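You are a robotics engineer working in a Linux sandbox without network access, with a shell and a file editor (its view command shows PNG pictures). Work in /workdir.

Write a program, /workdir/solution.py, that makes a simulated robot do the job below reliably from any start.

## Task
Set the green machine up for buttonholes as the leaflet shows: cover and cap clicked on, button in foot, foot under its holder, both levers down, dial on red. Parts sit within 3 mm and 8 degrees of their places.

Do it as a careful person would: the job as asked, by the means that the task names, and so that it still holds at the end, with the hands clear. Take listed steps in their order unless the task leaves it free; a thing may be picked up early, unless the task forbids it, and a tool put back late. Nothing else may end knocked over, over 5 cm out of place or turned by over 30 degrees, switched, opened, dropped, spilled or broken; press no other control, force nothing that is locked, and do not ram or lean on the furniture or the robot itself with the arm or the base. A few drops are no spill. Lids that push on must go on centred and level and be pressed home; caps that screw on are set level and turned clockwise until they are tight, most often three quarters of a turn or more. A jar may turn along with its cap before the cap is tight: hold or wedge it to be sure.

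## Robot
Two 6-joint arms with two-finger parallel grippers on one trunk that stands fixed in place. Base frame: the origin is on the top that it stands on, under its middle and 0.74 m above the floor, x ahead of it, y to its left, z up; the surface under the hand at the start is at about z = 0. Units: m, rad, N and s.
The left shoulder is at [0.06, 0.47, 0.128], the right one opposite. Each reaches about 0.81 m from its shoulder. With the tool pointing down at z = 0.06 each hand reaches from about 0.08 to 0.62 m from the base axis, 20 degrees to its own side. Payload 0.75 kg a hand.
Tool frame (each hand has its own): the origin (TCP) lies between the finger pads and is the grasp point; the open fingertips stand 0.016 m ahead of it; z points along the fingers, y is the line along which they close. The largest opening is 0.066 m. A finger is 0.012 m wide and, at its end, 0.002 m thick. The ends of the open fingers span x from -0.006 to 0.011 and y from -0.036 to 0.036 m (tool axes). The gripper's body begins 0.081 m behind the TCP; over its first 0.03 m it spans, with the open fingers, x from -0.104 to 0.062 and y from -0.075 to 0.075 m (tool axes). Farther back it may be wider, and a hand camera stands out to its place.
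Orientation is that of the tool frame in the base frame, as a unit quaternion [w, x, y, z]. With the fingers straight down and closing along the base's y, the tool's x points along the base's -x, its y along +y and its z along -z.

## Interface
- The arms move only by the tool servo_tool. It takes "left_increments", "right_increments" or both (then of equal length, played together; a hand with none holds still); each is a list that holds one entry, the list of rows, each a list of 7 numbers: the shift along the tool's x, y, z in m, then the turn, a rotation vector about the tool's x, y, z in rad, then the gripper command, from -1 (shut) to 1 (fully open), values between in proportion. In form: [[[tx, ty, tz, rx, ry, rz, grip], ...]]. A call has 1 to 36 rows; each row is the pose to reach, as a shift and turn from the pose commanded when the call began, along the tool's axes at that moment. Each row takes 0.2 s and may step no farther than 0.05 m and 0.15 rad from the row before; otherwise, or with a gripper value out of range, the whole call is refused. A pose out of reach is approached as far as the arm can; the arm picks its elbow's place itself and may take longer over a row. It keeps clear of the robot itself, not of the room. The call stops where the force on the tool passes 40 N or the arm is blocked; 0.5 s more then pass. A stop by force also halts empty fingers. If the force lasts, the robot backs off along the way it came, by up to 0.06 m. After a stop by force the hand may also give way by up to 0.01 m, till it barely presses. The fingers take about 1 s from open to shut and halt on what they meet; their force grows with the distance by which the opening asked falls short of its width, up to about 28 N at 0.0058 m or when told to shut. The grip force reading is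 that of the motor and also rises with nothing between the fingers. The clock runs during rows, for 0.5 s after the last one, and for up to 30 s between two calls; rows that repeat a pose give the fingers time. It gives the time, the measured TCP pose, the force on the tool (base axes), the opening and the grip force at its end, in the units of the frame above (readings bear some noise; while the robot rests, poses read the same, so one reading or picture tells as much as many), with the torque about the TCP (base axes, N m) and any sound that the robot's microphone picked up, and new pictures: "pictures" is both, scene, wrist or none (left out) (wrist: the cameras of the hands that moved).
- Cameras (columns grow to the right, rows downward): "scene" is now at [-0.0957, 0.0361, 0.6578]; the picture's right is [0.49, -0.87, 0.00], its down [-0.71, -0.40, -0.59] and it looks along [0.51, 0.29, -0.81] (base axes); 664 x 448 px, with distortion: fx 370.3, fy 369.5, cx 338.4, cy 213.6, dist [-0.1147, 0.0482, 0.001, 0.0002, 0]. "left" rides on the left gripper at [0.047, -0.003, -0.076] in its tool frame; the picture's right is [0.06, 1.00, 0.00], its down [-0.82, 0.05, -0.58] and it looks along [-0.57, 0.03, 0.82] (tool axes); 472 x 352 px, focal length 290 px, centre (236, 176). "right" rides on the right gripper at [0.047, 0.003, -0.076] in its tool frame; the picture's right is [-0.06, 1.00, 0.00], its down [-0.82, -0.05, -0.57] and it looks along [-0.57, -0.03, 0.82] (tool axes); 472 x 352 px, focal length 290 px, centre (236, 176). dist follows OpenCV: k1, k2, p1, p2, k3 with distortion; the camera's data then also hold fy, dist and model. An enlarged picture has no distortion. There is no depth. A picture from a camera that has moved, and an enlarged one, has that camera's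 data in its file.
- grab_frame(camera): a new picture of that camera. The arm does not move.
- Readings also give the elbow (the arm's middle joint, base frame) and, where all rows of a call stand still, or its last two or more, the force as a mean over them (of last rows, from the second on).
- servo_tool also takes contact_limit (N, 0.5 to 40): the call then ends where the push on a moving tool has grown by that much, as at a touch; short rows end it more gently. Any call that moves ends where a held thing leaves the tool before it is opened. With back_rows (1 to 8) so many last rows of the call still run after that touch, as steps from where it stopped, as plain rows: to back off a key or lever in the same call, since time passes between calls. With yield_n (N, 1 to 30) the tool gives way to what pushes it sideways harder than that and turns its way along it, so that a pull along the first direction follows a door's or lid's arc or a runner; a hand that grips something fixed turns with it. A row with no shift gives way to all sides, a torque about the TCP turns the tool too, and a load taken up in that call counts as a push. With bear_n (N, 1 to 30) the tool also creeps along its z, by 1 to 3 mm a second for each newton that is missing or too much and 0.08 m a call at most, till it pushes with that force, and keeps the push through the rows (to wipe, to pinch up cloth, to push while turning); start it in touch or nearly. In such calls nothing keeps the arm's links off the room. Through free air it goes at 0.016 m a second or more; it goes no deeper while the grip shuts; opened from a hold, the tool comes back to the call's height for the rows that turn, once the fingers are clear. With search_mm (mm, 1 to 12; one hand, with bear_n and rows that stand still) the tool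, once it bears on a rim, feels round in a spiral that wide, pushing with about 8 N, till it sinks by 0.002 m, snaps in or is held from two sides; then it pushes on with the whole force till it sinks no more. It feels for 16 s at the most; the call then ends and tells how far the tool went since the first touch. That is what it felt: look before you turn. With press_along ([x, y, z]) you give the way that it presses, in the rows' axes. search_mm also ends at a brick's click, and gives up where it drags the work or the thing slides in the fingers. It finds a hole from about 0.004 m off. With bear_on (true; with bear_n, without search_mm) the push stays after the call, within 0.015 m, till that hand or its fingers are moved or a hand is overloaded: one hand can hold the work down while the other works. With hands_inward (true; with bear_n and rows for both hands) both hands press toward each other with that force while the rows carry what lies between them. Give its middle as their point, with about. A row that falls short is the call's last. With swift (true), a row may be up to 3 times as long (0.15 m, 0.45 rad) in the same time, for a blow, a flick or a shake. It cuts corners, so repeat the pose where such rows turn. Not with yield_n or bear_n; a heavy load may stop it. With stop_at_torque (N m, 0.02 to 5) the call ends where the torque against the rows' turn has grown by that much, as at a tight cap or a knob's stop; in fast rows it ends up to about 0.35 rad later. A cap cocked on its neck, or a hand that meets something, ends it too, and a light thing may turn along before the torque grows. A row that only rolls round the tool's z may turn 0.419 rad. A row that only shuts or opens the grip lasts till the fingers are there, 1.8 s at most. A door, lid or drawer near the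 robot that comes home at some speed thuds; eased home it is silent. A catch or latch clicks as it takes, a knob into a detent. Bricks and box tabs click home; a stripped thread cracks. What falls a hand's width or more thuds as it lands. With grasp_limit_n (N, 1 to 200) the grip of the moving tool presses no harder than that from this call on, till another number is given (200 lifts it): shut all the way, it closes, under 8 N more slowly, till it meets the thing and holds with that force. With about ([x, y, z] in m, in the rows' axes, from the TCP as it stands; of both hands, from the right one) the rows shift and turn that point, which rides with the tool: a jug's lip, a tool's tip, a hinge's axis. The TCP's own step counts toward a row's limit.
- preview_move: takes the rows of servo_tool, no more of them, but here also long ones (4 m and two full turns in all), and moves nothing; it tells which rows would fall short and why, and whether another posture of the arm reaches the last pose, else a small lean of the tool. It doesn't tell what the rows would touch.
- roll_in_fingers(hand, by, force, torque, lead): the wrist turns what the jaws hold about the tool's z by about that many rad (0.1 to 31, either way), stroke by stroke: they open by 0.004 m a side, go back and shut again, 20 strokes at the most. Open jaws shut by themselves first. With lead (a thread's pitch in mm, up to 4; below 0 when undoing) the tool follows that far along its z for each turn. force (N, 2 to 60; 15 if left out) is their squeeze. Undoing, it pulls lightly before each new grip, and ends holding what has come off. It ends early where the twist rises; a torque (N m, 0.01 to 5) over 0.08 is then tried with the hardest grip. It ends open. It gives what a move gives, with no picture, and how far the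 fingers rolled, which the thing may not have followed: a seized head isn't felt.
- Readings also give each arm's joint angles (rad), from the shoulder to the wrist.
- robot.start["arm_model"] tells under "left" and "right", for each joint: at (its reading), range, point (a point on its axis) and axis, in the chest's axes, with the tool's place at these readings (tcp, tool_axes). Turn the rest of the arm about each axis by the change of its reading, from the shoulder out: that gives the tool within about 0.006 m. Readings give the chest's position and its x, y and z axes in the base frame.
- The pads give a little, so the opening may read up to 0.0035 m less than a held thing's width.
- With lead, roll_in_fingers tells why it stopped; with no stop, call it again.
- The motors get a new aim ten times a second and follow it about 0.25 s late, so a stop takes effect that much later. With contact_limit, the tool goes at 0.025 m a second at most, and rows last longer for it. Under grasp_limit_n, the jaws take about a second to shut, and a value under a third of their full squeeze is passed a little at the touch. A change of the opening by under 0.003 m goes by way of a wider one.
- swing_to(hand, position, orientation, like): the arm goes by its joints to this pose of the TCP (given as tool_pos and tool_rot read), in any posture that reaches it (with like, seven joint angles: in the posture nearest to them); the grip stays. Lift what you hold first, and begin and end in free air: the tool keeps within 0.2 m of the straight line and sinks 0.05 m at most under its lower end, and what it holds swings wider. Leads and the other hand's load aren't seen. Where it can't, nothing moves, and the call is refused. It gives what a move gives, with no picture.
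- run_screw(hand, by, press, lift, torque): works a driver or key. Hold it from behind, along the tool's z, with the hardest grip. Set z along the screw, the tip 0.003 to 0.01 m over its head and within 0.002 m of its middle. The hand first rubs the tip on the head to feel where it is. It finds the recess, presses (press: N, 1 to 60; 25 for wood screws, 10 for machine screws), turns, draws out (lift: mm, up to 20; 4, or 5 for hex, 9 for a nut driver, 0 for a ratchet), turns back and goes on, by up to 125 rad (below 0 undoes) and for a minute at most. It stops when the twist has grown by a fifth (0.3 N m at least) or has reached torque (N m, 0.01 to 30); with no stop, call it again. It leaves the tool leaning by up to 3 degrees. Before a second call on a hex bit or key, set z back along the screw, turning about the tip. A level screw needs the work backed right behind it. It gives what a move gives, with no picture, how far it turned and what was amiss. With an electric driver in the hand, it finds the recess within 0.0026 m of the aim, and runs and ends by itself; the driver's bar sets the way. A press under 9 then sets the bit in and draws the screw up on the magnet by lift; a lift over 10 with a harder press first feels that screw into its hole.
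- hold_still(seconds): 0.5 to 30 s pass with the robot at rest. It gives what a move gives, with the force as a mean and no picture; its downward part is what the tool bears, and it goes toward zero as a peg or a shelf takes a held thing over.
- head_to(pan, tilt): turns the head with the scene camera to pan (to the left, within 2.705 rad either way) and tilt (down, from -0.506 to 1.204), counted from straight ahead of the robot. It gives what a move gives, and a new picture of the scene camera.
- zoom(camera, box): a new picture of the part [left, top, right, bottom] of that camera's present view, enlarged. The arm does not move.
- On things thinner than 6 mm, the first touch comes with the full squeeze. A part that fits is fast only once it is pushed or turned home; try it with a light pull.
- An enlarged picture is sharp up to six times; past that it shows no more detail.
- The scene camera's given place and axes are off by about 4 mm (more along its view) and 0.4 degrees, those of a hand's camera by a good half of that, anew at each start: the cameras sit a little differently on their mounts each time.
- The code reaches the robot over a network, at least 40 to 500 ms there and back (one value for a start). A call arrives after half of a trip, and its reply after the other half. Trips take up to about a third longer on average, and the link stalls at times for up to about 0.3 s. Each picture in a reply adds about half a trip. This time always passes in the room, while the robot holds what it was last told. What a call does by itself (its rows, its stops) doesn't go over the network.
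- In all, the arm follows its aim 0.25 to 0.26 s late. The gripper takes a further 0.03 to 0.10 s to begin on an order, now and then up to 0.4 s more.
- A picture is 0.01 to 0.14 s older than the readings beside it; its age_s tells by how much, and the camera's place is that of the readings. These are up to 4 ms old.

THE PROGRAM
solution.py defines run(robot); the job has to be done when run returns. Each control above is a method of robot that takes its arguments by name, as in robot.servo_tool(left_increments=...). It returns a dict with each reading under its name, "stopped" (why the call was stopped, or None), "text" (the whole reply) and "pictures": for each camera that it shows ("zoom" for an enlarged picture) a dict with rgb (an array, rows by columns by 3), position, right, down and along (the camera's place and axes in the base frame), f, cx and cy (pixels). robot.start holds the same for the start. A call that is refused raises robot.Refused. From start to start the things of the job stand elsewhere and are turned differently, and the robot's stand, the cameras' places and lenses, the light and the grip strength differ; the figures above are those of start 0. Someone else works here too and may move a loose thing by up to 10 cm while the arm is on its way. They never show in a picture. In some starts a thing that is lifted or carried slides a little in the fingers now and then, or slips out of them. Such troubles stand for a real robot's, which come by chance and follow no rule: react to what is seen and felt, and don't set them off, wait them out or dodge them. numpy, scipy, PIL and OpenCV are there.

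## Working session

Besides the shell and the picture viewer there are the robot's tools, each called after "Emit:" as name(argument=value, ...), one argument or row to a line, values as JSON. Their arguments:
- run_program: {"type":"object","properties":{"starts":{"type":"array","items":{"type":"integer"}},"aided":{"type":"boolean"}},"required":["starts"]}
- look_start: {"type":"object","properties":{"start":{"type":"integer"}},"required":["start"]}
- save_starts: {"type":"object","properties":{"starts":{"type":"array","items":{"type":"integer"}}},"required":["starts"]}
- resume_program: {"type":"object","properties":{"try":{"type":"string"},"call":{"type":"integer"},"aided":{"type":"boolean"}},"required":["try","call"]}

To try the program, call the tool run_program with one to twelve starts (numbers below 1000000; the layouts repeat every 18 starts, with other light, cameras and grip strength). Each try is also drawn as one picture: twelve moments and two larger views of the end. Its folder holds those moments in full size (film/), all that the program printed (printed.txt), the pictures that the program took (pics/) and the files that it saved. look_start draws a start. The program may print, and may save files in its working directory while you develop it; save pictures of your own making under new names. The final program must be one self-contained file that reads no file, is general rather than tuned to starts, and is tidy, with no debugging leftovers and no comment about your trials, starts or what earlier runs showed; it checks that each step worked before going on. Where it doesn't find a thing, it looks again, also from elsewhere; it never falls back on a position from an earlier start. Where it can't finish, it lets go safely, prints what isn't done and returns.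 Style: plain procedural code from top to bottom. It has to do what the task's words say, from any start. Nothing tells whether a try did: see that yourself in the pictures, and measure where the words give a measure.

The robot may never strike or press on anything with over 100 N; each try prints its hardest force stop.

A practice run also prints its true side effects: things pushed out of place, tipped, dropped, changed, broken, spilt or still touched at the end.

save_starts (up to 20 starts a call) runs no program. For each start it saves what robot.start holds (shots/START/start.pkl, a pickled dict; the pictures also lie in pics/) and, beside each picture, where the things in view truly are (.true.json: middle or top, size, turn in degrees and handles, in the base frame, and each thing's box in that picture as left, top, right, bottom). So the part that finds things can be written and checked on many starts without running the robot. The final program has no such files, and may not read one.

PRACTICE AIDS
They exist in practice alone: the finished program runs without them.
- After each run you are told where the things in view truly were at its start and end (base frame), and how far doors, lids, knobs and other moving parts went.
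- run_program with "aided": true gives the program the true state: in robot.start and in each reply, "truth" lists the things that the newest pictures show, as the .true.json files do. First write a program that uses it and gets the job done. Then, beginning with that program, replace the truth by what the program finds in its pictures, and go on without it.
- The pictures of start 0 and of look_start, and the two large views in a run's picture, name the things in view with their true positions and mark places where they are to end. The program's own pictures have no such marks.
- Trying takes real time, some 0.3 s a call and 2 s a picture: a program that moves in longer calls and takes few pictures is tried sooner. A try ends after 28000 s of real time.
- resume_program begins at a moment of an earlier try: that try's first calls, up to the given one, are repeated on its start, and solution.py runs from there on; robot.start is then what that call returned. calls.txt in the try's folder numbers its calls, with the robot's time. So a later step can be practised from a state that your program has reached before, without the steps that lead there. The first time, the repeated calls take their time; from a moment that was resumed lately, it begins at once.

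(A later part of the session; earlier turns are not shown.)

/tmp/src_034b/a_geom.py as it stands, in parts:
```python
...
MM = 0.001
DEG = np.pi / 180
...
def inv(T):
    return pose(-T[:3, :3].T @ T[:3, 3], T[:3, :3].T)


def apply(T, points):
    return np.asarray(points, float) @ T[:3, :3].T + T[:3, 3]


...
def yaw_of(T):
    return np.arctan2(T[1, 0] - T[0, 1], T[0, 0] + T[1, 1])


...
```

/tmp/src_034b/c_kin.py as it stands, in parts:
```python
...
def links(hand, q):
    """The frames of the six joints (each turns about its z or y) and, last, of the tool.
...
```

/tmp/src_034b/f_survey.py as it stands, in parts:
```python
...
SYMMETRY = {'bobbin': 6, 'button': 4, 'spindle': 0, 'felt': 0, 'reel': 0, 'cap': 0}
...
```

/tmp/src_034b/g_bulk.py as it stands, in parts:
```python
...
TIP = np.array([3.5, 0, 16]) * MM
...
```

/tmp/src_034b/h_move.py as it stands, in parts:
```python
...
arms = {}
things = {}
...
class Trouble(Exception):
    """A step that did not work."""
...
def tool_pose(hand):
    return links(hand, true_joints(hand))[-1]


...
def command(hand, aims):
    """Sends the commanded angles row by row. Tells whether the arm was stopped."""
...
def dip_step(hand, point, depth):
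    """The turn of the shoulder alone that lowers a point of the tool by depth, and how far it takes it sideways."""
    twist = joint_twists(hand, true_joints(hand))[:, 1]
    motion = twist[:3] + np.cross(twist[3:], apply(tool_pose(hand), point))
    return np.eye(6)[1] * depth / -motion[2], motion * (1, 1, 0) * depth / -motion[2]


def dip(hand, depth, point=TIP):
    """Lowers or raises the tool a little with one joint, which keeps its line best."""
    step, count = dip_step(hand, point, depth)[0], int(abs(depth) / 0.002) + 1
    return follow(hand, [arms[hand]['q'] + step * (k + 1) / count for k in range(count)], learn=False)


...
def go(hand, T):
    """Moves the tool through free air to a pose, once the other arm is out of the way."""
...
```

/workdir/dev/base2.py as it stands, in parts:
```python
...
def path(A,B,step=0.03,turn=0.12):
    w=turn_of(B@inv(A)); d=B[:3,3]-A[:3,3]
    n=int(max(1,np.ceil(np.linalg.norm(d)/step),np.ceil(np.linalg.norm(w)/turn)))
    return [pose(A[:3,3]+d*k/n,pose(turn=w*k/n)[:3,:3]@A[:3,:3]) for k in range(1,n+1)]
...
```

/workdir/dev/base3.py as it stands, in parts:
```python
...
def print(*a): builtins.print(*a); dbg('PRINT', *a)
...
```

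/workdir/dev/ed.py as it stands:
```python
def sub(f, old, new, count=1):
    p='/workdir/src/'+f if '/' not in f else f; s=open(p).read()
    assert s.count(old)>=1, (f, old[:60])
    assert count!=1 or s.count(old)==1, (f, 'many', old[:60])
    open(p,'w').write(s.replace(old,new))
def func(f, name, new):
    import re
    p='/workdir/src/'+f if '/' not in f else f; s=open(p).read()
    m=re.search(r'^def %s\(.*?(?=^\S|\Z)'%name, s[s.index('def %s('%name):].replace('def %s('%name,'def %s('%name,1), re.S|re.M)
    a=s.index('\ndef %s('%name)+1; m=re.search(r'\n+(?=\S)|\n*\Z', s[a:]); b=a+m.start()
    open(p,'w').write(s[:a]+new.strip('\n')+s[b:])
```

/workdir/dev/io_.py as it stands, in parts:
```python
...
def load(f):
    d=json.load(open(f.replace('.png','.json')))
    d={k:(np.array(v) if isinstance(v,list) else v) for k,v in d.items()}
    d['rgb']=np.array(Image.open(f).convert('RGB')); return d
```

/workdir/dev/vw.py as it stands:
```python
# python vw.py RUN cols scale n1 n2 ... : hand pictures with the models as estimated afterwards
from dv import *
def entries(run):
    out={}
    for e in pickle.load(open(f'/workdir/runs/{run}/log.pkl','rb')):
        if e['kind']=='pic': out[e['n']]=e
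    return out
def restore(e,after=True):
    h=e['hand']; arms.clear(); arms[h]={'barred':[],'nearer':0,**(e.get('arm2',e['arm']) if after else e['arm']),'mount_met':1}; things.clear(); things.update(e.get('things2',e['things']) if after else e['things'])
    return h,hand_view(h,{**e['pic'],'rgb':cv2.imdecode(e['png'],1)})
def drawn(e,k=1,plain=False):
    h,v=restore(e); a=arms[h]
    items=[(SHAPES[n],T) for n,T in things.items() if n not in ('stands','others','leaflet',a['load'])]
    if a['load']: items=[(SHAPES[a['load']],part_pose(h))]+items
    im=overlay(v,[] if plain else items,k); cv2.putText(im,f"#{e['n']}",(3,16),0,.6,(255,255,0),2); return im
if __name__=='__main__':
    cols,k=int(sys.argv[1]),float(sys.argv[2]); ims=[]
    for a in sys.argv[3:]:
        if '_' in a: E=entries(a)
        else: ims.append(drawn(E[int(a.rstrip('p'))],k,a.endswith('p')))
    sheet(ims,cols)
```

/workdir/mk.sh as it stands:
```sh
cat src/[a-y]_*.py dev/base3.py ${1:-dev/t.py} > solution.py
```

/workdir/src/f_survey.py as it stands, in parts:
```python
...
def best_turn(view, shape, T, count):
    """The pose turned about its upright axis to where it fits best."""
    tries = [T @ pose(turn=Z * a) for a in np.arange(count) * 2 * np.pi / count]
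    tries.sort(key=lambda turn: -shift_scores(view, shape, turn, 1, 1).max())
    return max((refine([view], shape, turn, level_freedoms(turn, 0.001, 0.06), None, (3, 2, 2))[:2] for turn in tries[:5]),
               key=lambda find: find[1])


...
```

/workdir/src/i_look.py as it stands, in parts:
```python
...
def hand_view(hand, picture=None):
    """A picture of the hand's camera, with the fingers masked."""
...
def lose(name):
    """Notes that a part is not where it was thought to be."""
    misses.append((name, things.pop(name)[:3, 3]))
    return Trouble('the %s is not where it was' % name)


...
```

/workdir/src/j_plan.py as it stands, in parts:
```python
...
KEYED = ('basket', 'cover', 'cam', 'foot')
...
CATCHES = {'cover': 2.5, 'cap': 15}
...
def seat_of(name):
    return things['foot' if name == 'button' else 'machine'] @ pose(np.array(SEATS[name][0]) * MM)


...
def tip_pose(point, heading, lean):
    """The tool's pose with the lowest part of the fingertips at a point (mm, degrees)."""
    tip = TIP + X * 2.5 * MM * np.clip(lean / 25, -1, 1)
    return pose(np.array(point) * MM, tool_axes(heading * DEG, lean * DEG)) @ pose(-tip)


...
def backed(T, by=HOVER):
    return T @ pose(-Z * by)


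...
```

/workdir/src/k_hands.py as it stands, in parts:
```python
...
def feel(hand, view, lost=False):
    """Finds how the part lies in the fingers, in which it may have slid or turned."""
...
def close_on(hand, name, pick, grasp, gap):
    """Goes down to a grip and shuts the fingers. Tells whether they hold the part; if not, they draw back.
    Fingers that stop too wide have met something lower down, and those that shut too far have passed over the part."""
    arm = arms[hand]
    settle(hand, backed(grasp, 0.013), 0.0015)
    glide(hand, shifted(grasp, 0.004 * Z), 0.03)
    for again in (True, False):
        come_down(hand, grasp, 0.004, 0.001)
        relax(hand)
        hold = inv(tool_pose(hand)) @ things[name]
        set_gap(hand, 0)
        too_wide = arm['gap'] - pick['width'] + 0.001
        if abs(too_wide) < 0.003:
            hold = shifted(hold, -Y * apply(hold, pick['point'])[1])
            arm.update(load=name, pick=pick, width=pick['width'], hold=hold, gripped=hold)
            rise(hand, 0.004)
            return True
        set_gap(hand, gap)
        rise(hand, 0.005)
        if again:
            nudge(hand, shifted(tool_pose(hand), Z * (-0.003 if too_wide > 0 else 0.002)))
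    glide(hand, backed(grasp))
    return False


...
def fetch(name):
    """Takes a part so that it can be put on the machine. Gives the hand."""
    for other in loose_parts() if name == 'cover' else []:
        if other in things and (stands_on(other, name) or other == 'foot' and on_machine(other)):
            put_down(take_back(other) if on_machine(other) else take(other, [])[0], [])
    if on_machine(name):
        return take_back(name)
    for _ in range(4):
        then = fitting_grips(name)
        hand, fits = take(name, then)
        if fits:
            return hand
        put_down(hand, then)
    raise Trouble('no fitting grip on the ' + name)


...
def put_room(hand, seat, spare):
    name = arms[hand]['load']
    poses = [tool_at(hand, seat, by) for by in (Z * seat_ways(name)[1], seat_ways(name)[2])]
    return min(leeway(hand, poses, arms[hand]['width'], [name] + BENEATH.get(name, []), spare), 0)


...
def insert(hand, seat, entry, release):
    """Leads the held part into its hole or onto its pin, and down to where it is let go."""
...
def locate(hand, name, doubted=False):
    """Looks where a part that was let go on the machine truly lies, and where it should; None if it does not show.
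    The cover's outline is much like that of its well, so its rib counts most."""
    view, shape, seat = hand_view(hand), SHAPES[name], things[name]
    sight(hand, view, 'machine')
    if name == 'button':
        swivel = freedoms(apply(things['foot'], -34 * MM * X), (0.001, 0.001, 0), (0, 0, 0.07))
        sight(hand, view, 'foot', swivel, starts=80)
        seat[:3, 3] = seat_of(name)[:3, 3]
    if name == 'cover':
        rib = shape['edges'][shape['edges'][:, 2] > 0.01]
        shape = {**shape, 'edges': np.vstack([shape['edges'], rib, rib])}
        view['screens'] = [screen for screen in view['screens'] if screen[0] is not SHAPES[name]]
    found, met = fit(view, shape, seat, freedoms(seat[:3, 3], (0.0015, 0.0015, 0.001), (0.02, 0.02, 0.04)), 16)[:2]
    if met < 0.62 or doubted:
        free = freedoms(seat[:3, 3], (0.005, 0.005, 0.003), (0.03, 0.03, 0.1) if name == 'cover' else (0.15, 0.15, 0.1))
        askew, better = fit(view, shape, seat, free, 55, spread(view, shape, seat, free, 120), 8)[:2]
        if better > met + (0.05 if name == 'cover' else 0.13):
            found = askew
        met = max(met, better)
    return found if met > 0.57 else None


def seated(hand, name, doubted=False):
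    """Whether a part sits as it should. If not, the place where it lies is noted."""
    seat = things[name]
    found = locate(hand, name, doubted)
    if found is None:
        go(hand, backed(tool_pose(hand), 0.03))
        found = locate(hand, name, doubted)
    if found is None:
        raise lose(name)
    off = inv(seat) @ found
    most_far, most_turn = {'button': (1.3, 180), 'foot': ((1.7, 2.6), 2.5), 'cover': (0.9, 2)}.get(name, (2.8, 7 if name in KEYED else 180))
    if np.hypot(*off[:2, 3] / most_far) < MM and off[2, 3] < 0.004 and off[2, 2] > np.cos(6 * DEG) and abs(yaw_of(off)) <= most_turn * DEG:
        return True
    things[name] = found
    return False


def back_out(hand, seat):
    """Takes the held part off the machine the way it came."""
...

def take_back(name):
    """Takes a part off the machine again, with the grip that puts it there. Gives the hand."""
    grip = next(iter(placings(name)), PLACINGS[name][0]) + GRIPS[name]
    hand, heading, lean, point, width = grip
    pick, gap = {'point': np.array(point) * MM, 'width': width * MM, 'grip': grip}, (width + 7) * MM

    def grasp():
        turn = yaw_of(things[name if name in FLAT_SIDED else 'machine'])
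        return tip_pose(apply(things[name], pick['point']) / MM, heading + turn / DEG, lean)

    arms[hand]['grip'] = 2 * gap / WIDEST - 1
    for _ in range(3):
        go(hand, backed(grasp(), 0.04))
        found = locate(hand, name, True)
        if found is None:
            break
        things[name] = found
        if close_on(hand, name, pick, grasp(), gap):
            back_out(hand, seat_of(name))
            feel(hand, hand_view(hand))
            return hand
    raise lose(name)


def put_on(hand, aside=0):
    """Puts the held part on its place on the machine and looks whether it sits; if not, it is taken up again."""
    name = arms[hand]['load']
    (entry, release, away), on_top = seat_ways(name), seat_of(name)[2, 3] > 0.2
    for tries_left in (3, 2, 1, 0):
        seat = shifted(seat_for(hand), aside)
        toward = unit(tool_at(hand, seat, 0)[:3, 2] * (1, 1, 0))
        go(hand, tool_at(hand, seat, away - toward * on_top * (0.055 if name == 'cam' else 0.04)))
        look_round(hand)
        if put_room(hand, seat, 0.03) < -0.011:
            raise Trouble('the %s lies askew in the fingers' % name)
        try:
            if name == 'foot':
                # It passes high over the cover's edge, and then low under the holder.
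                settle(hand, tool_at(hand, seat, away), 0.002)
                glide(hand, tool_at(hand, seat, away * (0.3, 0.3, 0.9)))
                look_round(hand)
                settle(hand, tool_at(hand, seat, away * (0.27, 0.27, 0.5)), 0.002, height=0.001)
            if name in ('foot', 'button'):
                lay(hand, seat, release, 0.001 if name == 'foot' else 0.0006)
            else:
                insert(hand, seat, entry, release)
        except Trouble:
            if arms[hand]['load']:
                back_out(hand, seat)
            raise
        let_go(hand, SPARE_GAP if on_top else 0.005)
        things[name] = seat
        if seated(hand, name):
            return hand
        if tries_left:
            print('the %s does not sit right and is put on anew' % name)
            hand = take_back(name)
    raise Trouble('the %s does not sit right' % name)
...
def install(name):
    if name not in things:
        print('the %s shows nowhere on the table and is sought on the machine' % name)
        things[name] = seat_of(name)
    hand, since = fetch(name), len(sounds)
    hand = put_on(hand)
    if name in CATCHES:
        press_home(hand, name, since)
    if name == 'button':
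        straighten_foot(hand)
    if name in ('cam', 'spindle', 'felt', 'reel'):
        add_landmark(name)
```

```bash
cd /workdir; cat src/h_move.py
```

```text
# ---------------------------------------------------------------- moving the arms
# An arm has three sets of joint angles: the commanded ones ('aim'), those that its motors read ('q'),
# and the true ones, which lie 'off' the read ones by what its camera has found out.

robot = None
arms = {}
things = {}
sounds = []
misses = []
done = []

PLAY = np.array([3, 12, 7, 3, 4, 4]) * 0.001
MOST_LAG = np.array([12, 40, 28, 20, 20, 20]) * 0.001
OFF_DOUBT = np.r_[np.array([1.2, 1.1, 1.1, 2.8, 2.2, 2.4]) * DEG, 0.005, 0.005]
MOUNT = {'left': pose(np.array([46.93, -2.88, -75.5]) * MM, np.array([-28.03, -26.43, 83.61]) * DEG),
         'right': pose(np.array([46.92, 2.83, -75.8]) * MM, np.array([-26.85, -28.50, 90.23]) * DEG)}
PARKED = np.array([0, -0.4, 1.5, 0, 1.9, 0])


class Trouble(Exception):
    """A step that did not work."""


def tool_moves(hand, q):
    """How the tool's place and turn change with each joint."""
    twists = joint_twists(hand, q)
    return np.vstack([twists[:3] + np.cross(twists[3:].T, links(hand, q)[-1][:3, 3]).T, twists[3:]])


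def take_readings(reply):
    for hand, arm in arms.items():
        if hand + '_joint angles' in reply:
            q = np.delete(reply[hand + '_joint angles'], 2) * MIRROR[hand]
            T, turn = links(hand, q)[-1], Rotation.from_quat(np.roll(reply[hand + '_tool_rot'], -1)).as_matrix()
            weights = np.repeat([10, 1.3], 3)
            moves = tool_moves(hand, q) * weights[:, None]
            miss = np.r_[reply[hand + '_tool_pos'] - T[:3, 3], turn_of(turn @ T[:3, :3].T)] * weights
            arm['q'] = q + np.linalg.solve(moves.T @ moves + np.eye(6), moves.T @ miss)
            arm['gap'] = reply[hand + '_finger_gap']
    for heard in re.findall('heard: (.*)', reply.get('text') or ''):
        sounds.extend(re.findall('[a-z]+', heard))
    return reply


def sag(q):
    """How far the read angles hang from the commanded ones under the arm's weight, and how its friction grows with it."""
    lever = 0.61 * np.sin(q[1] + ELBOW_SET) + 0.39 * np.sin(q[1] + q[2])
    lever += 0.09 * (np.sin(q[1] + q[2]) * np.cos(q[4]) + np.cos(q[1] + q[2]) * np.cos(q[3]) * np.sin(q[4]))
    return np.array([0, 25 * lever - 3, 2, 0, 1, 0]) * 0.001, np.array([1, 0.33 + abs(lever), 1, 1, 1, 1])


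def lag_of(hand):
    """How far friction holds the read angles back now."""
    hang, growth = sag(arms[hand]['q'])
    return (arms[hand]['q'] - arms[hand]['aim'] - hang) / growth


def aim_for(q, lag):
    hang, growth = sag(q)
    return q - hang - growth * lag


def true_joints(hand, q=None):
    return np.r_[arms[hand]['q'] if q is None else q, 0, 0] + arms[hand]['off']


def tool_pose(hand):
    return links(hand, true_joints(hand))[-1]


def solve(hand, T, spare=0.05):
    """The read angles at which the tool truly has this pose; None if they are out of range."""
    off = arms[hand]['off']
    q = joints_for(hand, shifted(T, -np.r_[off[6:], 0]))
    if q is not None:
        q = q - off[:6]
        if (q > JOINT_LOW + spare).all() and (q < JOINT_HIGH - spare).all() and q[4] > 0.3 and abs(q[3]) < 2.7:
            return q
    return None


def command(hand, aims):
    """Sends the commanded angles row by row. Tells whether the arm was stopped."""
    arm = arms[hand]
    aims = [a + (b - a) * (k + 1) / count for a, b in zip([arm['aim']] + aims, aims)
            for count in [steps_between(hand, a, b, 0.043)] for k in range(count)]
    while aims:
        start, rows = inv(links(hand, arm['aim'])[-1]), []
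        for aim in aims[:36]:
            step = start @ links(hand, aim)[-1]
            rows.append([*step[:3, 3].tolist(), *turn_of(step).tolist(), float(arm['grip'])])
            if np.linalg.norm(rows[-1][3:6]) > 2.6:
                break
        reply = take_readings(robot.servo_tool(**{hand + '_increments': [rows]}))
        arm['aim'], aims = aims[len(rows) - 1], aims[len(rows):]
        stopped = reply['stopped'] or 'out of reach' in reply['text']
        if "robot's body" in reply['text']:
            arm['barred'].append(arm['q'])
        if stopped:
            aim_anew(hand)
        if arm['load'] and arm['grip'] == -1 and arm['gap'] < max(arm['width'] - 0.006, 0.002):
            name = arm['load']
            if arm['gap'] > 0.002:
                arm['width'] = arm['gap'] + 0.001
                raise Trouble('the %s slid through the fingers' % name)
            arm['load'] = None
            del things[name]
            raise Trouble('the %s slipped out of the fingers' % name)
        if stopped:
            return True
    return False


def aim_anew(hand):
    """After a stop the commanded pose is not known; this commands the arm to where it is."""
    arm = arms[hand]
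    arm['aim'] = aim_for(arm['q'], 0)
    T = links(hand, arm['aim'])[-1]
    try:
        take_readings(robot.swing_to(hand=hand, position=T[:3, 3].tolist(), like=np.insert(arm['aim'] * MIRROR[hand], 2, 0).tolist(),
                                     orientation=np.roll(Rotation.from_matrix(T[:3, :3]).as_quat(), 1).tolist()))
    except robot.Refused:
        arm['aim'] = arm['q']


def follow(hand, path, learn=True):
    """Leads the read angles along a path; each joint's command runs ahead by what its friction holds it back."""
    arm = arms[hand]
    lag = lag_of(hand)
    turned_at, before, way, aims = arm['q'].copy(), arm['q'], np.zeros(6), []
    busy = np.abs(np.array(path) - before).max(0) > 0.0003
    for q in path:
        new_way = np.where(busy & (np.abs(q - before) > 1e-6), np.sign(q - before), way)
        turned_at = np.where(new_way != way, before, turned_at)
        new_lag = np.where(new_way > 0, arm['behind'], np.where(new_way < 0, arm['ahead'], lag))
        if not aims and np.abs(new_lag - lag).max() > 0.003:
            aims.append(aim_for(before, new_lag))
        before, way, lag = q, new_way, new_lag
        aims.append(aim_for(q, lag))
    stopped = command(hand, aims + aims[-1:])
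    if learn and not stopped:
        stuck = (arm['q'] - turned_at) * way < 0.0004
        seen = np.clip(lag_of(hand) - 0.15 * PLAY * way * stuck, -MOST_LAG, MOST_LAG)
        arm['behind'] = np.where(way > 0, seen, np.where(way < 0, np.minimum(arm['behind'], seen - 0.5 * PLAY), arm['behind']))
        arm['ahead'] = np.where(way < 0, seen, np.where(way > 0, np.maximum(arm['ahead'], seen + 0.5 * PLAY), arm['ahead']))
    return stopped


def gap_between(A, B):
    """How far two poses are apart: distance and angle."""
    return np.linalg.norm(A[:3, 3] - B[:3, 3]), np.linalg.norm(turn_of(inv(A) @ B))


def line_to(hand, T, step, start=None):
    """The read angles along a straight line of the tool; None if a part of it is out of range."""
    start = tool_pose(hand) if start is None else start
    far, angle = gap_between(start, T)
    count, turn = int(max(far / step, angle / (4 * step), 0.01)) + 1, turn_of(T @ inv(start))
    path = [solve(hand, shifted(turned(start, turn * k, start[:3, 3]), (T - start)[:3, 3] * k), 0.02) for k in np.arange(count + 1) / count]
    if any(q is None for q in path) or np.abs(np.diff(path, axis=0)).max() > 0.5:
        return None
    return path[1:]


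def glide(hand, T, speed=0.05, learn=True):
    path = line_to(hand, T, speed * 0.2)
    if path is None:
        raise Trouble('a straight move is out of reach')
    return follow(hand, path, learn)


def trim(hand, T, point):
    """Corrects a small sideways miss of a point of the tool with the joints that have least friction."""
    arm, now = arms[hand], tool_pose(hand)
    weights, costs = np.array([5, 5, 0.5, 0.1, 0.1, 0.15]), np.array([0.6, 30, 30, 0.15, 0.15, 0.15])
    moves = tool_moves(hand, true_joints(hand))
    moves[:3] += np.cross(moves[3:].T, now[:3, :3] @ point).T
    moves *= weights[:, None]
    miss = np.r_[apply(T - now, point), turn_of(T @ inv(now))] * weights
    step = np.linalg.solve(moves.T @ moves + np.diag(costs ** 2), moves.T @ miss)
    way, lag, before = np.sign(step) * (np.abs(step) > 0.0005), lag_of(hand), arm['q']
    slack = lag - np.where(way > 0, np.minimum(arm['behind'], lag), np.where(way < 0, np.maximum(arm['ahead'], lag), lag))
    command(hand, [arm['aim'] + step * np.abs(way) + slack] * 4)
    seen = np.clip(lag_of(hand) - 0.2 * PLAY * way * ((arm['q'] - before) * way < 0.0004), -MOST_LAG, MOST_LAG)
    arm['behind'] = np.where(way > 0, 0.4 * arm['behind'] + 0.6 * seen, arm['behind'])
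    arm['ahead'] = np.where(way < 0, 0.4 * arm['ahead'] + 0.6 * seen, arm['ahead'])


def settle(hand, T, within=0.0006, point=TIP, height=0.0015):
    """Brings a point of the tool to its place in free air and corrects what the soft joints leave."""
    for k in range(10):
        miss = apply(T - tool_pose(hand), point)
        if k < 3 and (np.hypot(*miss[:2]) > 0.003 or abs(miss[2]) > height or gap_between(tool_pose(hand), T)[1] > 1.5 * DEG):
            if glide(hand, T):
                raise Trouble('the hand met something')
        elif within * max(1, k / 5) < np.hypot(*miss[:2]) < 0.005:
            trim(hand, T, point)
        else:
            break


def dip_step(hand, point, depth):
    """The turn of the shoulder alone that lowers a point of the tool by depth, and how far it takes it sideways."""
    twist = joint_twists(hand, true_joints(hand))[:, 1]
    motion = twist[:3] + np.cross(twist[3:], apply(tool_pose(hand), point))
    return np.eye(6)[1] * depth / -motion[2], motion * (1, 1, 0) * depth / -motion[2]


def dip(hand, depth, point=TIP):
    """Lowers or raises the tool a little with one joint, which keeps its line best."""
    step, count = dip_step(hand, point, depth)[0], int(abs(depth) / 0.002) + 1
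    return follow(hand, [arms[hand]['q'] + step * (k + 1) / count for k in range(count)], learn=False)


def relax(hand):
    """Takes back what the commands run ahead of joints that something holds up."""
    lag = lag_of(hand)
    if (np.abs(lag) > 2.2 * PLAY).any():
        command(hand, [aim_for(arms[hand]['q'], np.clip(lag, -0.7 * PLAY, 0.7 * PLAY))] * 2)


def rise(hand, height):
    """Lifts the tool straight off what it touches."""
    goal = apply(tool_pose(hand), TIP)[2] + height
    for _ in range(3):
        if (rest := goal - apply(tool_pose(hand), TIP)[2]) > 0.3 * height:
            dip(hand, -rest - 0.001)


def come_down(hand, T, above, within, point=TIP):
    """Brings the tool exactly over a pose that may be in touch with something, and from there down to it."""
    settle(hand, shifted(T, above * Z - dip_step(hand, point, above)[1]), within, point)
    dip(hand, apply(tool_pose(hand) - T, point)[2], point)
    for _ in range(2):
        if (rest := apply(tool_pose(hand) - T, point)[2]) > 0.0007:
            command(hand, [arms[hand]['aim'] + dip_step(hand, point, min(rest, 0.002))[0]] * 2)


def set_gap(hand, gap):
    arms[hand]['grip'] = float(np.clip(2 * gap / WIDEST - 1, -1, 1))
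    command(hand, [arms[hand]['aim']])


# ---------------------------------------------------------------- finding a free way

def hand_balls(hand, gap=None):
    arm = arms[hand]
    rows = [BODY, finger_balls(arm['gap'] if gap is None else gap)]
    return np.vstack(rows + ([moved_balls(arm['hold'], part_balls(arm['load']))] if arm['load'] else []))


def obstacles(but=()):
    held = [arm['load'] for arm in arms.values()]
    return [(SHAPES[name], T) for name, T in things.items() if name not in but and name not in held]


def off_segment(points, a, b):
    share = np.clip((points - a) @ (b - a) / ((b - a) @ (b - a)), 0, 1)
    return np.linalg.norm(points - a - np.outer(share, b - a), axis=1)


def room_at(hand, q, balls, around_it, table=0.0):
    """How far each ball of the hand, and last the arm as a whole, is from anything else.
    The wrist also keeps off the line above the shoulder, where the arm would change its posture,
    and the arm keeps off the angles at which it has been stopped."""
    frames = links(hand, true_joints(hand, q))
    shoulder, elbow, wrist = (frames[k][:3, 3] for k in (1, 2, 4))
    balls = moved_balls(frames[-1], balls)
    arm = arm_balls(hand, true_joints(hand, q))
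    room = room_for(np.vstack([balls, arm[3:]]), around_it, table)
    body = balls[balls[:, 3] < 0.03]
    own = min((off_segment(body[:, :3], shoulder, elbow) - body[:, 3]).min() - 0.03,
              (off_segment(body[:, :3], elbow, wrist + 0.2 * (elbow - wrist)) - body[:, 3]).min() - 0.02,
              (wrist - shoulder) @ frames[0][:3, 0] - 0.055,
              (np.linalg.norm(apply(links(hand, q)[-1], GUARD[:, :3]) - SHOULDER[hand] + 0.09 * Z, axis=1) - GUARD[:, 3]).min() + arms[hand]['nearer'],
              *(0.1 * np.abs(q - barred).max() - 0.005 for barred in arms[hand]['barred']))
    return np.r_[room[:len(balls)], min(room[len(balls):].min(), own)]


def steps_between(hand, a, b, step):
    middle = links(hand, (a + b) / 2)[-1]
    far, angle = np.add(gap_between(links(hand, a)[-1], middle), gap_between(middle, links(hand, b)[-1]))
    return int(max(far / step, angle / (3.3 * step), np.abs(b - a).max() / (4 * step))) + 1


def route(hand, goal, margin, effort):
    """Waypoints of joint angles that lead to the goal clear of everything; None if so many random tries find none."""
    start, balls, around_it = arms[hand]['q'], hand_balls(hand), obstacles()
    ends = [(links(hand, q)[-1], room_at(hand, q, balls, around_it).min()) for q in (start, goal)]

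    def free(a, b):
        count = steps_between(hand, a, b, 0.015)
        for k in sorted(range(1, count + 1), key=lambda k: -(k & -k)):
            q = a + (b - a) * k / count
            T = links(hand, q)[-1]
            need = min([margin] + [room - 0.002 + 0.12 * np.dot(gap_between(T, end), (1, 0.15)) for end, room in ends])
            if room_at(hand, q, balls, around_it).min() < need:
                return False
        return True

    def retreats(end):
        T, ways = links(hand, true_joints(hand, end))[-1], [[end]]
        for direction in (Z, -T[:3, 2], unit(Z - T[:3, 2])):
            way = [end]
            for far in (0.03, 0.06, 0.1, 0.15, 0.21):
                q = solve(hand, shifted(T, far * direction))
                if q is None or np.abs(q - way[-1]).max() > 0.8 or not free(way[-1], q):
                    break
                way = way + [q]
                ways.append(way)
        drawn_in = np.r_[end[0], PARKED[1:5], end[5]]
        return ways + [way + [drawn_in] for way in sorted(ways, key=len)[-2:] if free(way[-1], drawn_in)]

    def shortened(way):
        short = []
        while len(way) > 1:
            way = way[next((i for i in range(len(way) - 1, 1, -1) if free(way[0], way[i])), 1):]
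            short.append(way[0])
        return short

    if free(start, goal):
        return [goal]
    trees, chance = [retreats(start), retreats(goal)], np.random.default_rng(0)
    for out, back in sorted(((a, b) for a in trees[0] for b in trees[1]), key=lambda pair: len(pair[0] + pair[1]))[1:]:
        if free(out[-1], back[-1]):
            return shortened(out + back[::-1])
    low, high = np.minimum(start, goal), np.maximum(start, goal)
    for k in range(effort):
        wide = 0.3 + k / 600
        q = chance.uniform(np.maximum(low - wide, np.maximum(JOINT_LOW + 0.05, [-9, -9, 0.5, -2.7, 0.3, -9])), np.minimum(high + wide, JOINT_HIGH - 0.05))
        mine, other = (min(tree, key=lambda way: np.abs(way[-1] - q).sum()) for tree in (trees[k % 2], trees[1 - k % 2]))
        q = mine[-1] + (q - mine[-1]) * min(1, chance.choice([0.15, 0.4, 1.0]) / np.abs(q - mine[-1]).max())
        if free(mine[-1], q):
            trees[k % 2].append(mine + [q])
            if free(q, other[-1]):
                return shortened((mine + [q] + other[::-1])[::-1 if k % 2 else 1])
    return None


def travel(hand, goal):
    """Moves the arm through free air to these read angles."""
    step = 0.028 if arms[hand]['load'] else 0.036
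    way = route(hand, goal, 0.022, 300) or route(hand, goal, 0.012, 600) or route(hand, goal, 0.006, 1500)
    if way is None:
        raise Trouble('no free way for the %s arm' % hand)
    way = [arms[hand]['q']] + way
    marks = np.cumsum([0] + [steps_between(hand, a, b, step) for a, b in zip(way, way[1:])])
    shares = np.r_[0.4, np.arange(1.1, marks[-1] - 1.2), marks[-1] - 0.7, marks[-1] - 0.2, marks[-1]] if marks[-1] > 2 else np.arange(1, 4) * marks[-1] / 3
    if follow(hand, list(np.array([np.interp(shares, marks, angles) for angles in np.transpose(way)]).T)):
        arms[hand]['barred'].append(arms[hand]['q'])
        raise Trouble('the %s arm was stopped on its way' % hand)
    if np.abs(arms[hand]['q'] - goal).max() > 0.08:
        aim_anew(hand)
        raise Trouble('the %s arm fell short of its goal' % hand)


def park(hand):
    if np.abs(arms[hand]['q'] - PARKED).max() > 0.1:
        travel(hand, PARKED)


def go(hand, T):
    """Moves the tool through free air to a pose, once the other arm is out of the way."""
    other, goal = OTHER[hand], solve(hand, T, 0.02)
    if goal is None:
        raise Trouble('a pose is out of reach')
    if abs(tool_pose(other)[1, 3]) < 0.3 or abs(links(other, arms[other]['q'])[4][1, 3]) < 0.3:
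        park(other)
    travel(hand, goal)
```

```bash
cd /workdir/dev; cat > /tmp/a.py <<'E'
import sys; sys.path.insert(0,'/workdir/dev')
from vw import *
for run in sorted(os.path.basename(r) for r in glob.glob('/workdir/runs/03[34]*')):
    E=entries(run); seen=set(); out=[]
    for n,e in E.items():
        a=e.get('arm2',e['arm'])
        if a['load'] and (a['load'],id(a['pick'])) not in seen and a['load'] in ('bobbin','basket','cam','cover'):
            seen.add((a['load'],id(a['pick'])))
            H=inv(a['hold']); want=tip_pose(a['pick']['point']/MM,*a['pick']['grip'][1:3])
            out.append(f"{a['load'][:3]} {(apply(H,TIP)-apply(want,TIP))[2]*1000:.1f}")
    print(run,' '.join(out))
E
python /tmp/a.py; python vw.py 3 1.0 034_start41 19 20 21p 034_start40 12 13 16
```

```text
033_start19 bas -1.0 bas -0.1 bob -0.5 cov 0.6 cam 0.0
033_start20 bas -1.3 bob -0.5 cov -0.1 cov 0.8 cam -0.5 cam -0.9
033_start21 bas 0.3 bas 0.4 bob 0.4 cov 2.1 cam 0.3
033_start22 bas 0.8 bob -1.7 cov -0.3 cam -0.4
033_start23 bas -0.6 bas 0.5 bob 0.1 cov 1.0 cov 0.4 cam -1.9 cam -1.8
033_start24 bas 1.7 bob -0.9 cov 2.3 cov 1.8 cam -1.7
033_start26 bas 1.7 bob -0.6 cov 0.4 cam -0.3 cam 2.2
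033_start27 bas 0.5 bob 0.5 cov -0.0 cov 0.7 cov 0.4 cam 0.9
033_start28 bas -0.5 bas 3.0 bob -0.6 bob 0.7 bob 0.9 bob 0.4 bob -0.3 bob 0.1 bob 0.5
033_start32 bas -0.9 bas -0.6 bob -0.0 cov 0.5 cov 0.4 cov -0.3 cam 0.3 cam 0.3
033_start33 bas -0.6 bob -0.5 cov 0.4 cov -0.5 cam -1.6
033_start7 bas -1.7 bob -2.4 cov 1.0 cam -0.7 cam -1.5
034_start25 bas -0.0 bob 0.3 cov -0.6 cam -1.1 cam -0.2
034_start28 bas -0.2 bas -2.0 bob 0.4 cov 0.5 cov 0.9 cam -0.2
034_start30 bas 0.6 bas -0.2 bob -1.8 cov 0.5 cam -0.1 cam 2.1
034_start31 bas 0.5 bas 0.2 bob -0.3 bob -0.5 cov -0.6 cov 0.2 cam -0.1
034_start32 bas 0.1 bas 0.4 bob -1.2 cov -0.6 cov 0.2 cam 0.2 cam -0.5
034_start33 bas -0.4 bob 0.4 cov 0.4 cov -0.3 cam -1.1
034_start36 bas 0.5 bob -1.1 cov -0.7 cov -0.4 cam -0.1
034_start37 bas -0.9 bas 0.3 bob -1.0 cov -0.1 cam -1.2 cam -0.2
034_start40 bas -1.1 bob -5.2 bob -1.1 cov -0.4 cam -0.2
034_start41 bas -1.7 bas 1.0 bob -1.5
034_start47 bas -0.1 bas 1.1 bob 0.7 cov -0.2 cam -0.4
034_start7 bas -0.8 bob -0.5 cov 0.7 cov -0.1 cam -0.8 cam -0.7
```

View /workdir/pics/m.png

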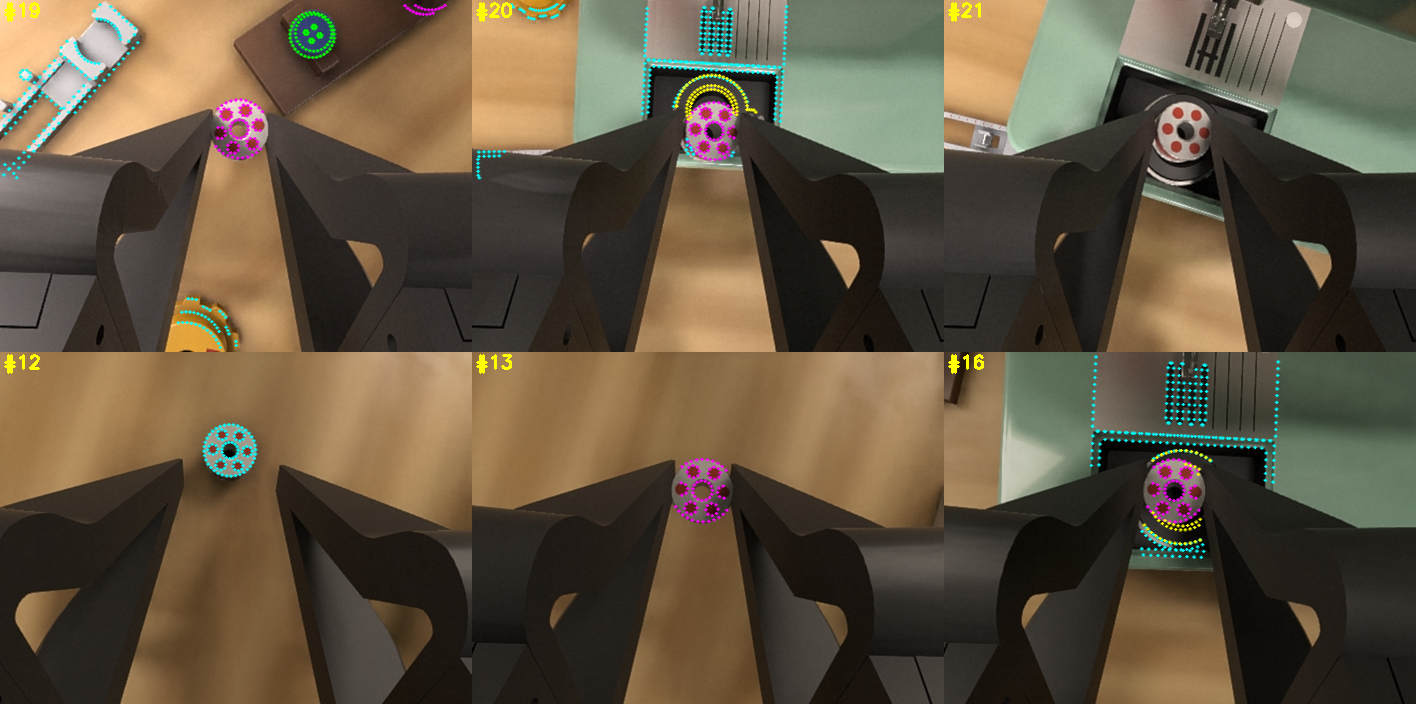

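```bash
cd /workdir/dev; cat > /tmp/a.py <<'E'
import sys; sys.path.insert(0,'/workdir/dev')
from vw import *
D={}
for run in sorted(os.path.basename(r) for r in glob.glob('/workdir/runs/03[0-4]*')):
    try: E=entries(run)
    except Exception: continue
    first={}
    for n,e in E.items():
        a=e['arm']
        if a['load']:
            k=(a['load'],id(a['pick'])); first.setdefault(k,a['gap']); d=(a['gap']-first[k])*1000
            D.setdefault(a['load'],{}).setdefault((run,k),[]).append((abs(d),round(d,1),n,round(first[k]*1000,1)))
for name,R in D.items():
    top=sorted(((max(v),r[0][2:].replace('_start','/')) for r,v in R.items()),reverse=True)
    f=sorted(v[0][3] for v in R.values())
    print(name,len(R),[(t[0][1],t[1],t[0][2]) for t in top[:6]],'first gaps',f[:2],f[len(f)//2],f[-3:])
L=pickle.load(open('/workdir/runs/034_start40/log.pkl','rb'))
i=next(i for i,e in enumerate(L) if e['kind']=='pic' and e['n']==12); off=L[i]['arm2']['off']
for e in L[i+1:i+14]:
    if e['kind']!='cmd': print(e['kind']); continue
    f=lambda q:(apply(links('left',np.r_[q,0,0]+off)[-1],TIP)*1000).round(1)
    print(len(e['aims']),'aim',f(e['aims'][-1]),'got',f(e['q']),round(e['gap']*1000,1),e['stopped'],((e['q']-e['aims'][-1])*1000).round())
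E
python /tmp/a.py
```

```text
basket 54 [(-0.3, '3/19', 13), (-0.3, '4/37', 7), (-0.2, '4/32', 13), (-0.2, '0/7', 11), (-0.2, '4/7', 8), (-0.2, '3/7', 8)] first gaps [33.3, 33.3] 33.6 [33.9, 34.0, 34.0]
bobbin 43 [(1.1, '4/41', 21), (-0.4, '4/31', 25), (-0.4, '4/37', 19), (-0.3, '3/28', 62), (-0.3, '3/28', 51), (-0.3, '3/28', 35)] first gaps [18.7, 18.7] 19.0 [19.2, 19.2, 19.2]
cover 54 [(-0.4, '4/33', 31), (0.0, '0/33', 43), (0.0, '0/33', 37), (0.0, '0/35', 36), (0.0, '4/31', 36), (0.0, '0/23', 35)] first gaps [4.9, 4.9] 27.0 [27.0, 27.1, 27.1]
cam 45 [(-0.4, '3/7', 33), (-0.2, '4/7', 31), (0.0, '0/33', 56), (0.0, '3/32', 47), (0.0, '0/35', 47), (0.0, '0/23', 47)] first gaps [34.2, 34.2] 34.5 [34.8, 34.8, 34.8]
spindle 63 [(-0.4, '4/31', 47), (0.3, '4/32', 47), (-0.3, '3/32', 63), (0.0, '3/32', 74), (0.0, '0/33', 73), (0.0, '3/32', 68)] first gaps [4.3, 4.3] 24.5 [24.8, 24.8, 24.8]
felt 59 [(-0.3, '4/30', 57), (-0.3, '3/21', 60), (-0.3, '0/21', 53), (-0.2, '4/7', 53), (0.0, '0/33', 90), (0.0, '3/32', 86)] first gaps [26.2, 26.3] 26.5 [26.8, 26.8, 26.9]
reel 54 [(-0.6, '0/7', 63), (-0.4, '4/7', 66), (-0.4, '4/37', 72), (-0.3, '3/32', 92), (0.0, '0/23', 99), (0.0, '3/32', 98)] first gaps [28.3, 28.3] 28.6 [29.1, 29.1, 29.1]
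cap 40 [(-0.2, '4/47', 75), (-0.1, '4/47', 69), (0.0, '0/23', 112), (0.0, '0/23', 104), (0.0, '0/7', 88), (0.0, '0/29', 88)] first gaps [13.9, 14.4] 14.8 [15.0, 15.0, 15.0]
foot 48 [(-0.5, '4/32', 91), (-0.1, '4/40', 100), (0.0, '0/23', 125), (0.0, '0/23', 117), (0.0, '3/23', 100), (0.0, '0/7', 100)] first gaps [14.9, 19.7] 20.0 [20.2, 20.3, 20.3]
button 26 [(0.3, '4/32', 109), (-0.2, '0/7', 109), (0.0, '0/23', 136), (0.0, '3/23', 110), (0.0, '0/29', 110), (0.0, '4/40', 109)] first gaps [18.2, 18.2] 18.5 [18.6, 18.6, 18.6]
3 aim [209.1  88.3  30.7] got [209.8  89.6  20.2] 32.4 None [-1. 30. -8.  8.  2. -3.]
4 aim [208.5  95.1  24.2] got [208.1  95.5  12.9] 32.4 None [ -3.  37. -17.   4.   7.   3.]
4 aim [206.7 100.2   5.3] got [209.1  99.9   5.4] 32.4 None [ 2.  1. -3.  7. -1.  0.]
2 aim [208.1  99.6   8.1] got [208.9 100.5   4.8] 32.4 None [ 2.  9. -2.  2. -0.  0.]
1 aim [208.1  99.6   8.1] got [209.  100.4   4.7] 18.9 None [ 1.  9. -2.  3. -1.  1.]
5 aim [209.5  95.3  24.3] got [210.8  98.2  13.2] 18.9 None [ 2. 31. -5.  6.  3. -1.]
5 aim [208.5  90.4  57.1] got [209.   95.   44.6] 18.9 None [ 2. 27.  8.  6. -1. -7.]
pic
27 aim [344.8  85.7  96.1] got [345.   84.5  99.9] 18.9 None [-2. -4. -5.  3.  5. -5.]
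pic
5 aim [362.7  78.6  83. ] got [362.8  80.8  83.7] 18.9 None [ 0. -4.  4.  4.  4. -5.]
4 aim [359.3  81.4  72.6] got [361.9  80.6  75.1] 18.9 None [  4.   2. -12.  -4.   7.   7.]
pic
```

```bash
cd /workdir/dev; python - <<'E'
from ed import *
sub('h_move.py',"""            command(hand, [arms[hand]['aim'] + dip_step(hand, point, min(rest, 0.002))[0]] * 2)
""","""            command(hand, [arms[hand]['aim'] + dip_step(hand, point, min(rest, 0.002))[0]] * 2)
        elif rest < -0.002:
            dip(hand, rest, point)
""")
sub('k_hands.py',"arm.update(load=name, pick=pick, width=pick['width'], hold=hold, gripped=hold)","arm.update(load=name, pick=pick, width=pick['width'], hold=hold, gripped=hold, shut_at=arm['gap'])")
sub('k_hands.py',"if put_room(hand, seat, 0.03) < -0.011:","if put_room(hand, seat, 0.03) < -0.011 or arms[hand]['gap'] > arms[hand]['shut_at'] + 0.0007:")
sub('k_hands.py',"""            found = askew
        met = max(met, better)
""","""            found = askew
        met = max(met, better)
    if met < 0.7 and SYMMETRY.get(name):
        found, met = max((found, met), best_turn(view, shape, found, 72), key=lambda find: find[1])
""")
func('k_hands.py','seated','''
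def sits(name, seat, found):
    """Whether a part's pose is near enough to its seat."""
    off = inv(seat) @ found
    most_far, most_turn = {'button': (1.3, 180), 'foot': ((1.7, 2.6), 2.5), 'cover': (0.9, 2)}.get(name, (2.8, 7 if name in KEYED else 180))
    return np.hypot(*off[:2, 3] / most_far) < MM and off[2, 3] < 0.004 and off[2, 2] > np.cos(6 * DEG) and abs(yaw_of(off)) <= most_turn * DEG


def seated(hand, name, doubted=False):
    """Looks whether a part sits as it should. If not, the place where it lies is noted."""
    seat = things[name]
    found = locate(hand, name, doubted)
    if found is None:
        go(hand, backed(tool_pose(hand), 0.03))
        found = locate(hand, name, doubted)
    if found is None:
        raise lose(name)
    if sits(name, seat, found):
        return True
    things[name] = found
    return False
''')
sub('k_hands.py','''def take_back(name):
    """Takes a part off the machine again, with the grip that puts it there. Gives the hand."""''','''def take_back(name, even_if_seated=True):
    """Takes a part off the machine again, with the grip that puts it there. Gives the hand."""''')
sub('k_hands.py',"""        if found is None:
            break
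        things[name] = found
        if close_on(hand, name, pick, grasp(), gap):
            back_out(hand, seat_of(name))
            feel(hand, hand_view(hand))
            return hand
    raise lose(name)
""","""        if found is None:
            raise lose(name)
        things[name] = found
        if not even_if_seated and sits(name, seat_of(name), found):
            return hand
        if close_on(hand, name, pick, grasp(), gap):
            back_out(hand, seat_of(name))
            feel(hand, hand_view(hand))
            return hand
    raise Trouble('the %s could not be taken off the machine' % name)
""")
sub('k_hands.py','''    """Takes a part so that it can be put on the machine. Gives the hand."""''','''    """Takes a part so that it can be put on the machine. Gives the hand, which stays empty if the part sits there already."""''')
sub('k_hands.py',"""        return take_back(name)
    for _ in range(4):""","""        return take_back(name, name in CATCHES)
    for _ in range(4):""")
sub('k_hands.py',"""    hand = put_on(hand)
    if name in CATCHES:""","""    if arms[hand]['load']:
        hand = put_on(hand)
    if name in CATCHES:""")
E
python lc.py bobbin 034_start41 034_start40 034_start31| cut -c1-230; python lc.py button 034_start40 034_start31 034_start32 | cut -c1-230
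```

```text
034_start41 22 old [0.85, 0.43, 0.58] [-3.2 -0.6  0.4] [-4.1 -3.1 -1.1] | new [0.85, 0.44, 0.58] [-3.22 -0.59  0.43] [ -5.8    2.41 118.49] 0.6] z57 yaw-50 tilt31
034_start41 23 old [0.81, 0.49, 0.57] [-0.4  0.2  0.1] [-0.  -0.1  0.2] | new [0.81, 0.49, 0.57] [-0.43  0.15  0.08] [-0.04 -0.11  0.25] 0.6] z57 yaw-50 tilt31
034_start41 24 old [0.73, 0.5, 0.78] [ 6.2 -2.4  1.4] [0.2 2.7 9.8] | new [0.73, 0.5, 0.78] [ 6.23 -2.43  1.43] [0.15 2.74 9.84] 4.6] z58 yaw-32 tilt10
034_start41 25 old [0.85, 0.82, 0.84] [-2.   3.2  0.3] [-0.2 -0.2 -0.2] | new [0.85, 0.82, 0.84] [-1.98  3.18  0.3 ] [-0.21 -0.2  -0.2 ] 79.6] z57 yaw-39 tilt0
034_start41 32 old [0.84, 0.5, 0.53] None | new [0.84, 0.5, 0.53] [-0.29 -0.98  0.53] [   0.38    0.09 -159.85] 79.6] z57 yaw-40 tilt0
034_start41 43 old [0.82, 0.48, 0.53] None | new [0.82, 0.48, 0.53] [-0.23 -0.89  0.51] [-0.1  -0.34 80.06] 79.6] z57 yaw-40 tilt0
034_start41 50 old [0.83, 0.5, 0.52] None | new [0.83, 0.5, 0.52] [-0.25 -0.99  0.61] [-0.13 -0.34 79.98] 79.6] z57 yaw-40 tilt0
034_start41 57 old [0.83, 0.5, 0.53] None | new [0.83, 0.5, 0.53] [-0.18 -0.96  0.6 ] [ 0.04 -0.3  20.18] 79.6] z57 yaw-40 tilt0
034_start41 64 old [0.84, 0.47, 0.51] None | new [0.84, 0.47, 0.51] [-0.24 -0.84  0.39] [   0.37    0.12 -159.76] 79.6] z57 yaw-40 tilt0
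034_start41 71 old [0.83, 0.49, 0.53] None | new [0.83, 0.49, 0.53] [-0.22 -0.9   0.54] [ 0.06 -0.3  20.11] 79.6] z57 yaw-40 tilt0
034_start40 27 old [0.79, 0.83] [ 0.3 -0.1  0.4] [ 0.2  0.2 -0.2] | new [0.79, 0.83, 0.86] [ 0.32 -0.15  0.41] [ 0.16  0.16 -0.16] 0.6] z57 yaw-121 tilt0
034_start31 26 old [0.79, 0.65] [0.  0.1 0.2] [-0.  -0.   0.2] | new [0.79, 0.64, 0.73] [0.07 0.08 0.17] [-0.   -0.02  0.19] 27.6] z57 yaw-57 tilt0
034_start40 110 old [0.73, 0.73, 0.68] [-0.3 -0.3 -0.1] [ 0.  -0.1  0.2] | new [0.73, 0.73, 0.68, 0.68] [-0.3  -0.27 -0.05] [  0.05  -0.03 -89.37] 9.6] z75 yaw-124 tilt0
034_start31 106 old [0.64, 0.8, 0.66] [-0.  -0.4 -0.1] [ 0.   0.1 -0.2] | new [0.65, 0.8, 0.66, 0.69] [-0.03 -0.38 -0.11] [ 0.04  0.07 -0.22] 8.6] z75 yaw-116 tilt0
034_start32 110 old [0.69, 0.75, 0.64] [ 0.8  0.6 -0. ] [-0.   0.1  0.5] | new [0.69, 0.75, 0.64, 0.66] [ 0.75  0.61 -0.02] [-0.02  0.09  0.5 ] 9. ] z75 yaw-130 tilt0
```

```bash
cd /workdir; : > dev/t.py; sh mk.sh; python -m pyflakes solution.py 2>/dev/null | head; mkdir -p /tmp/f; cd /tmp/f; (timeout 400 python /workdir/dev/fake.py 3 2>&1 | tail -5); rm -rf /tmp/src_035; cp -r /workdir/src /tmp/src_035
```

```text
cpu 86.13173508644104 robot s 731.9000000000001
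```

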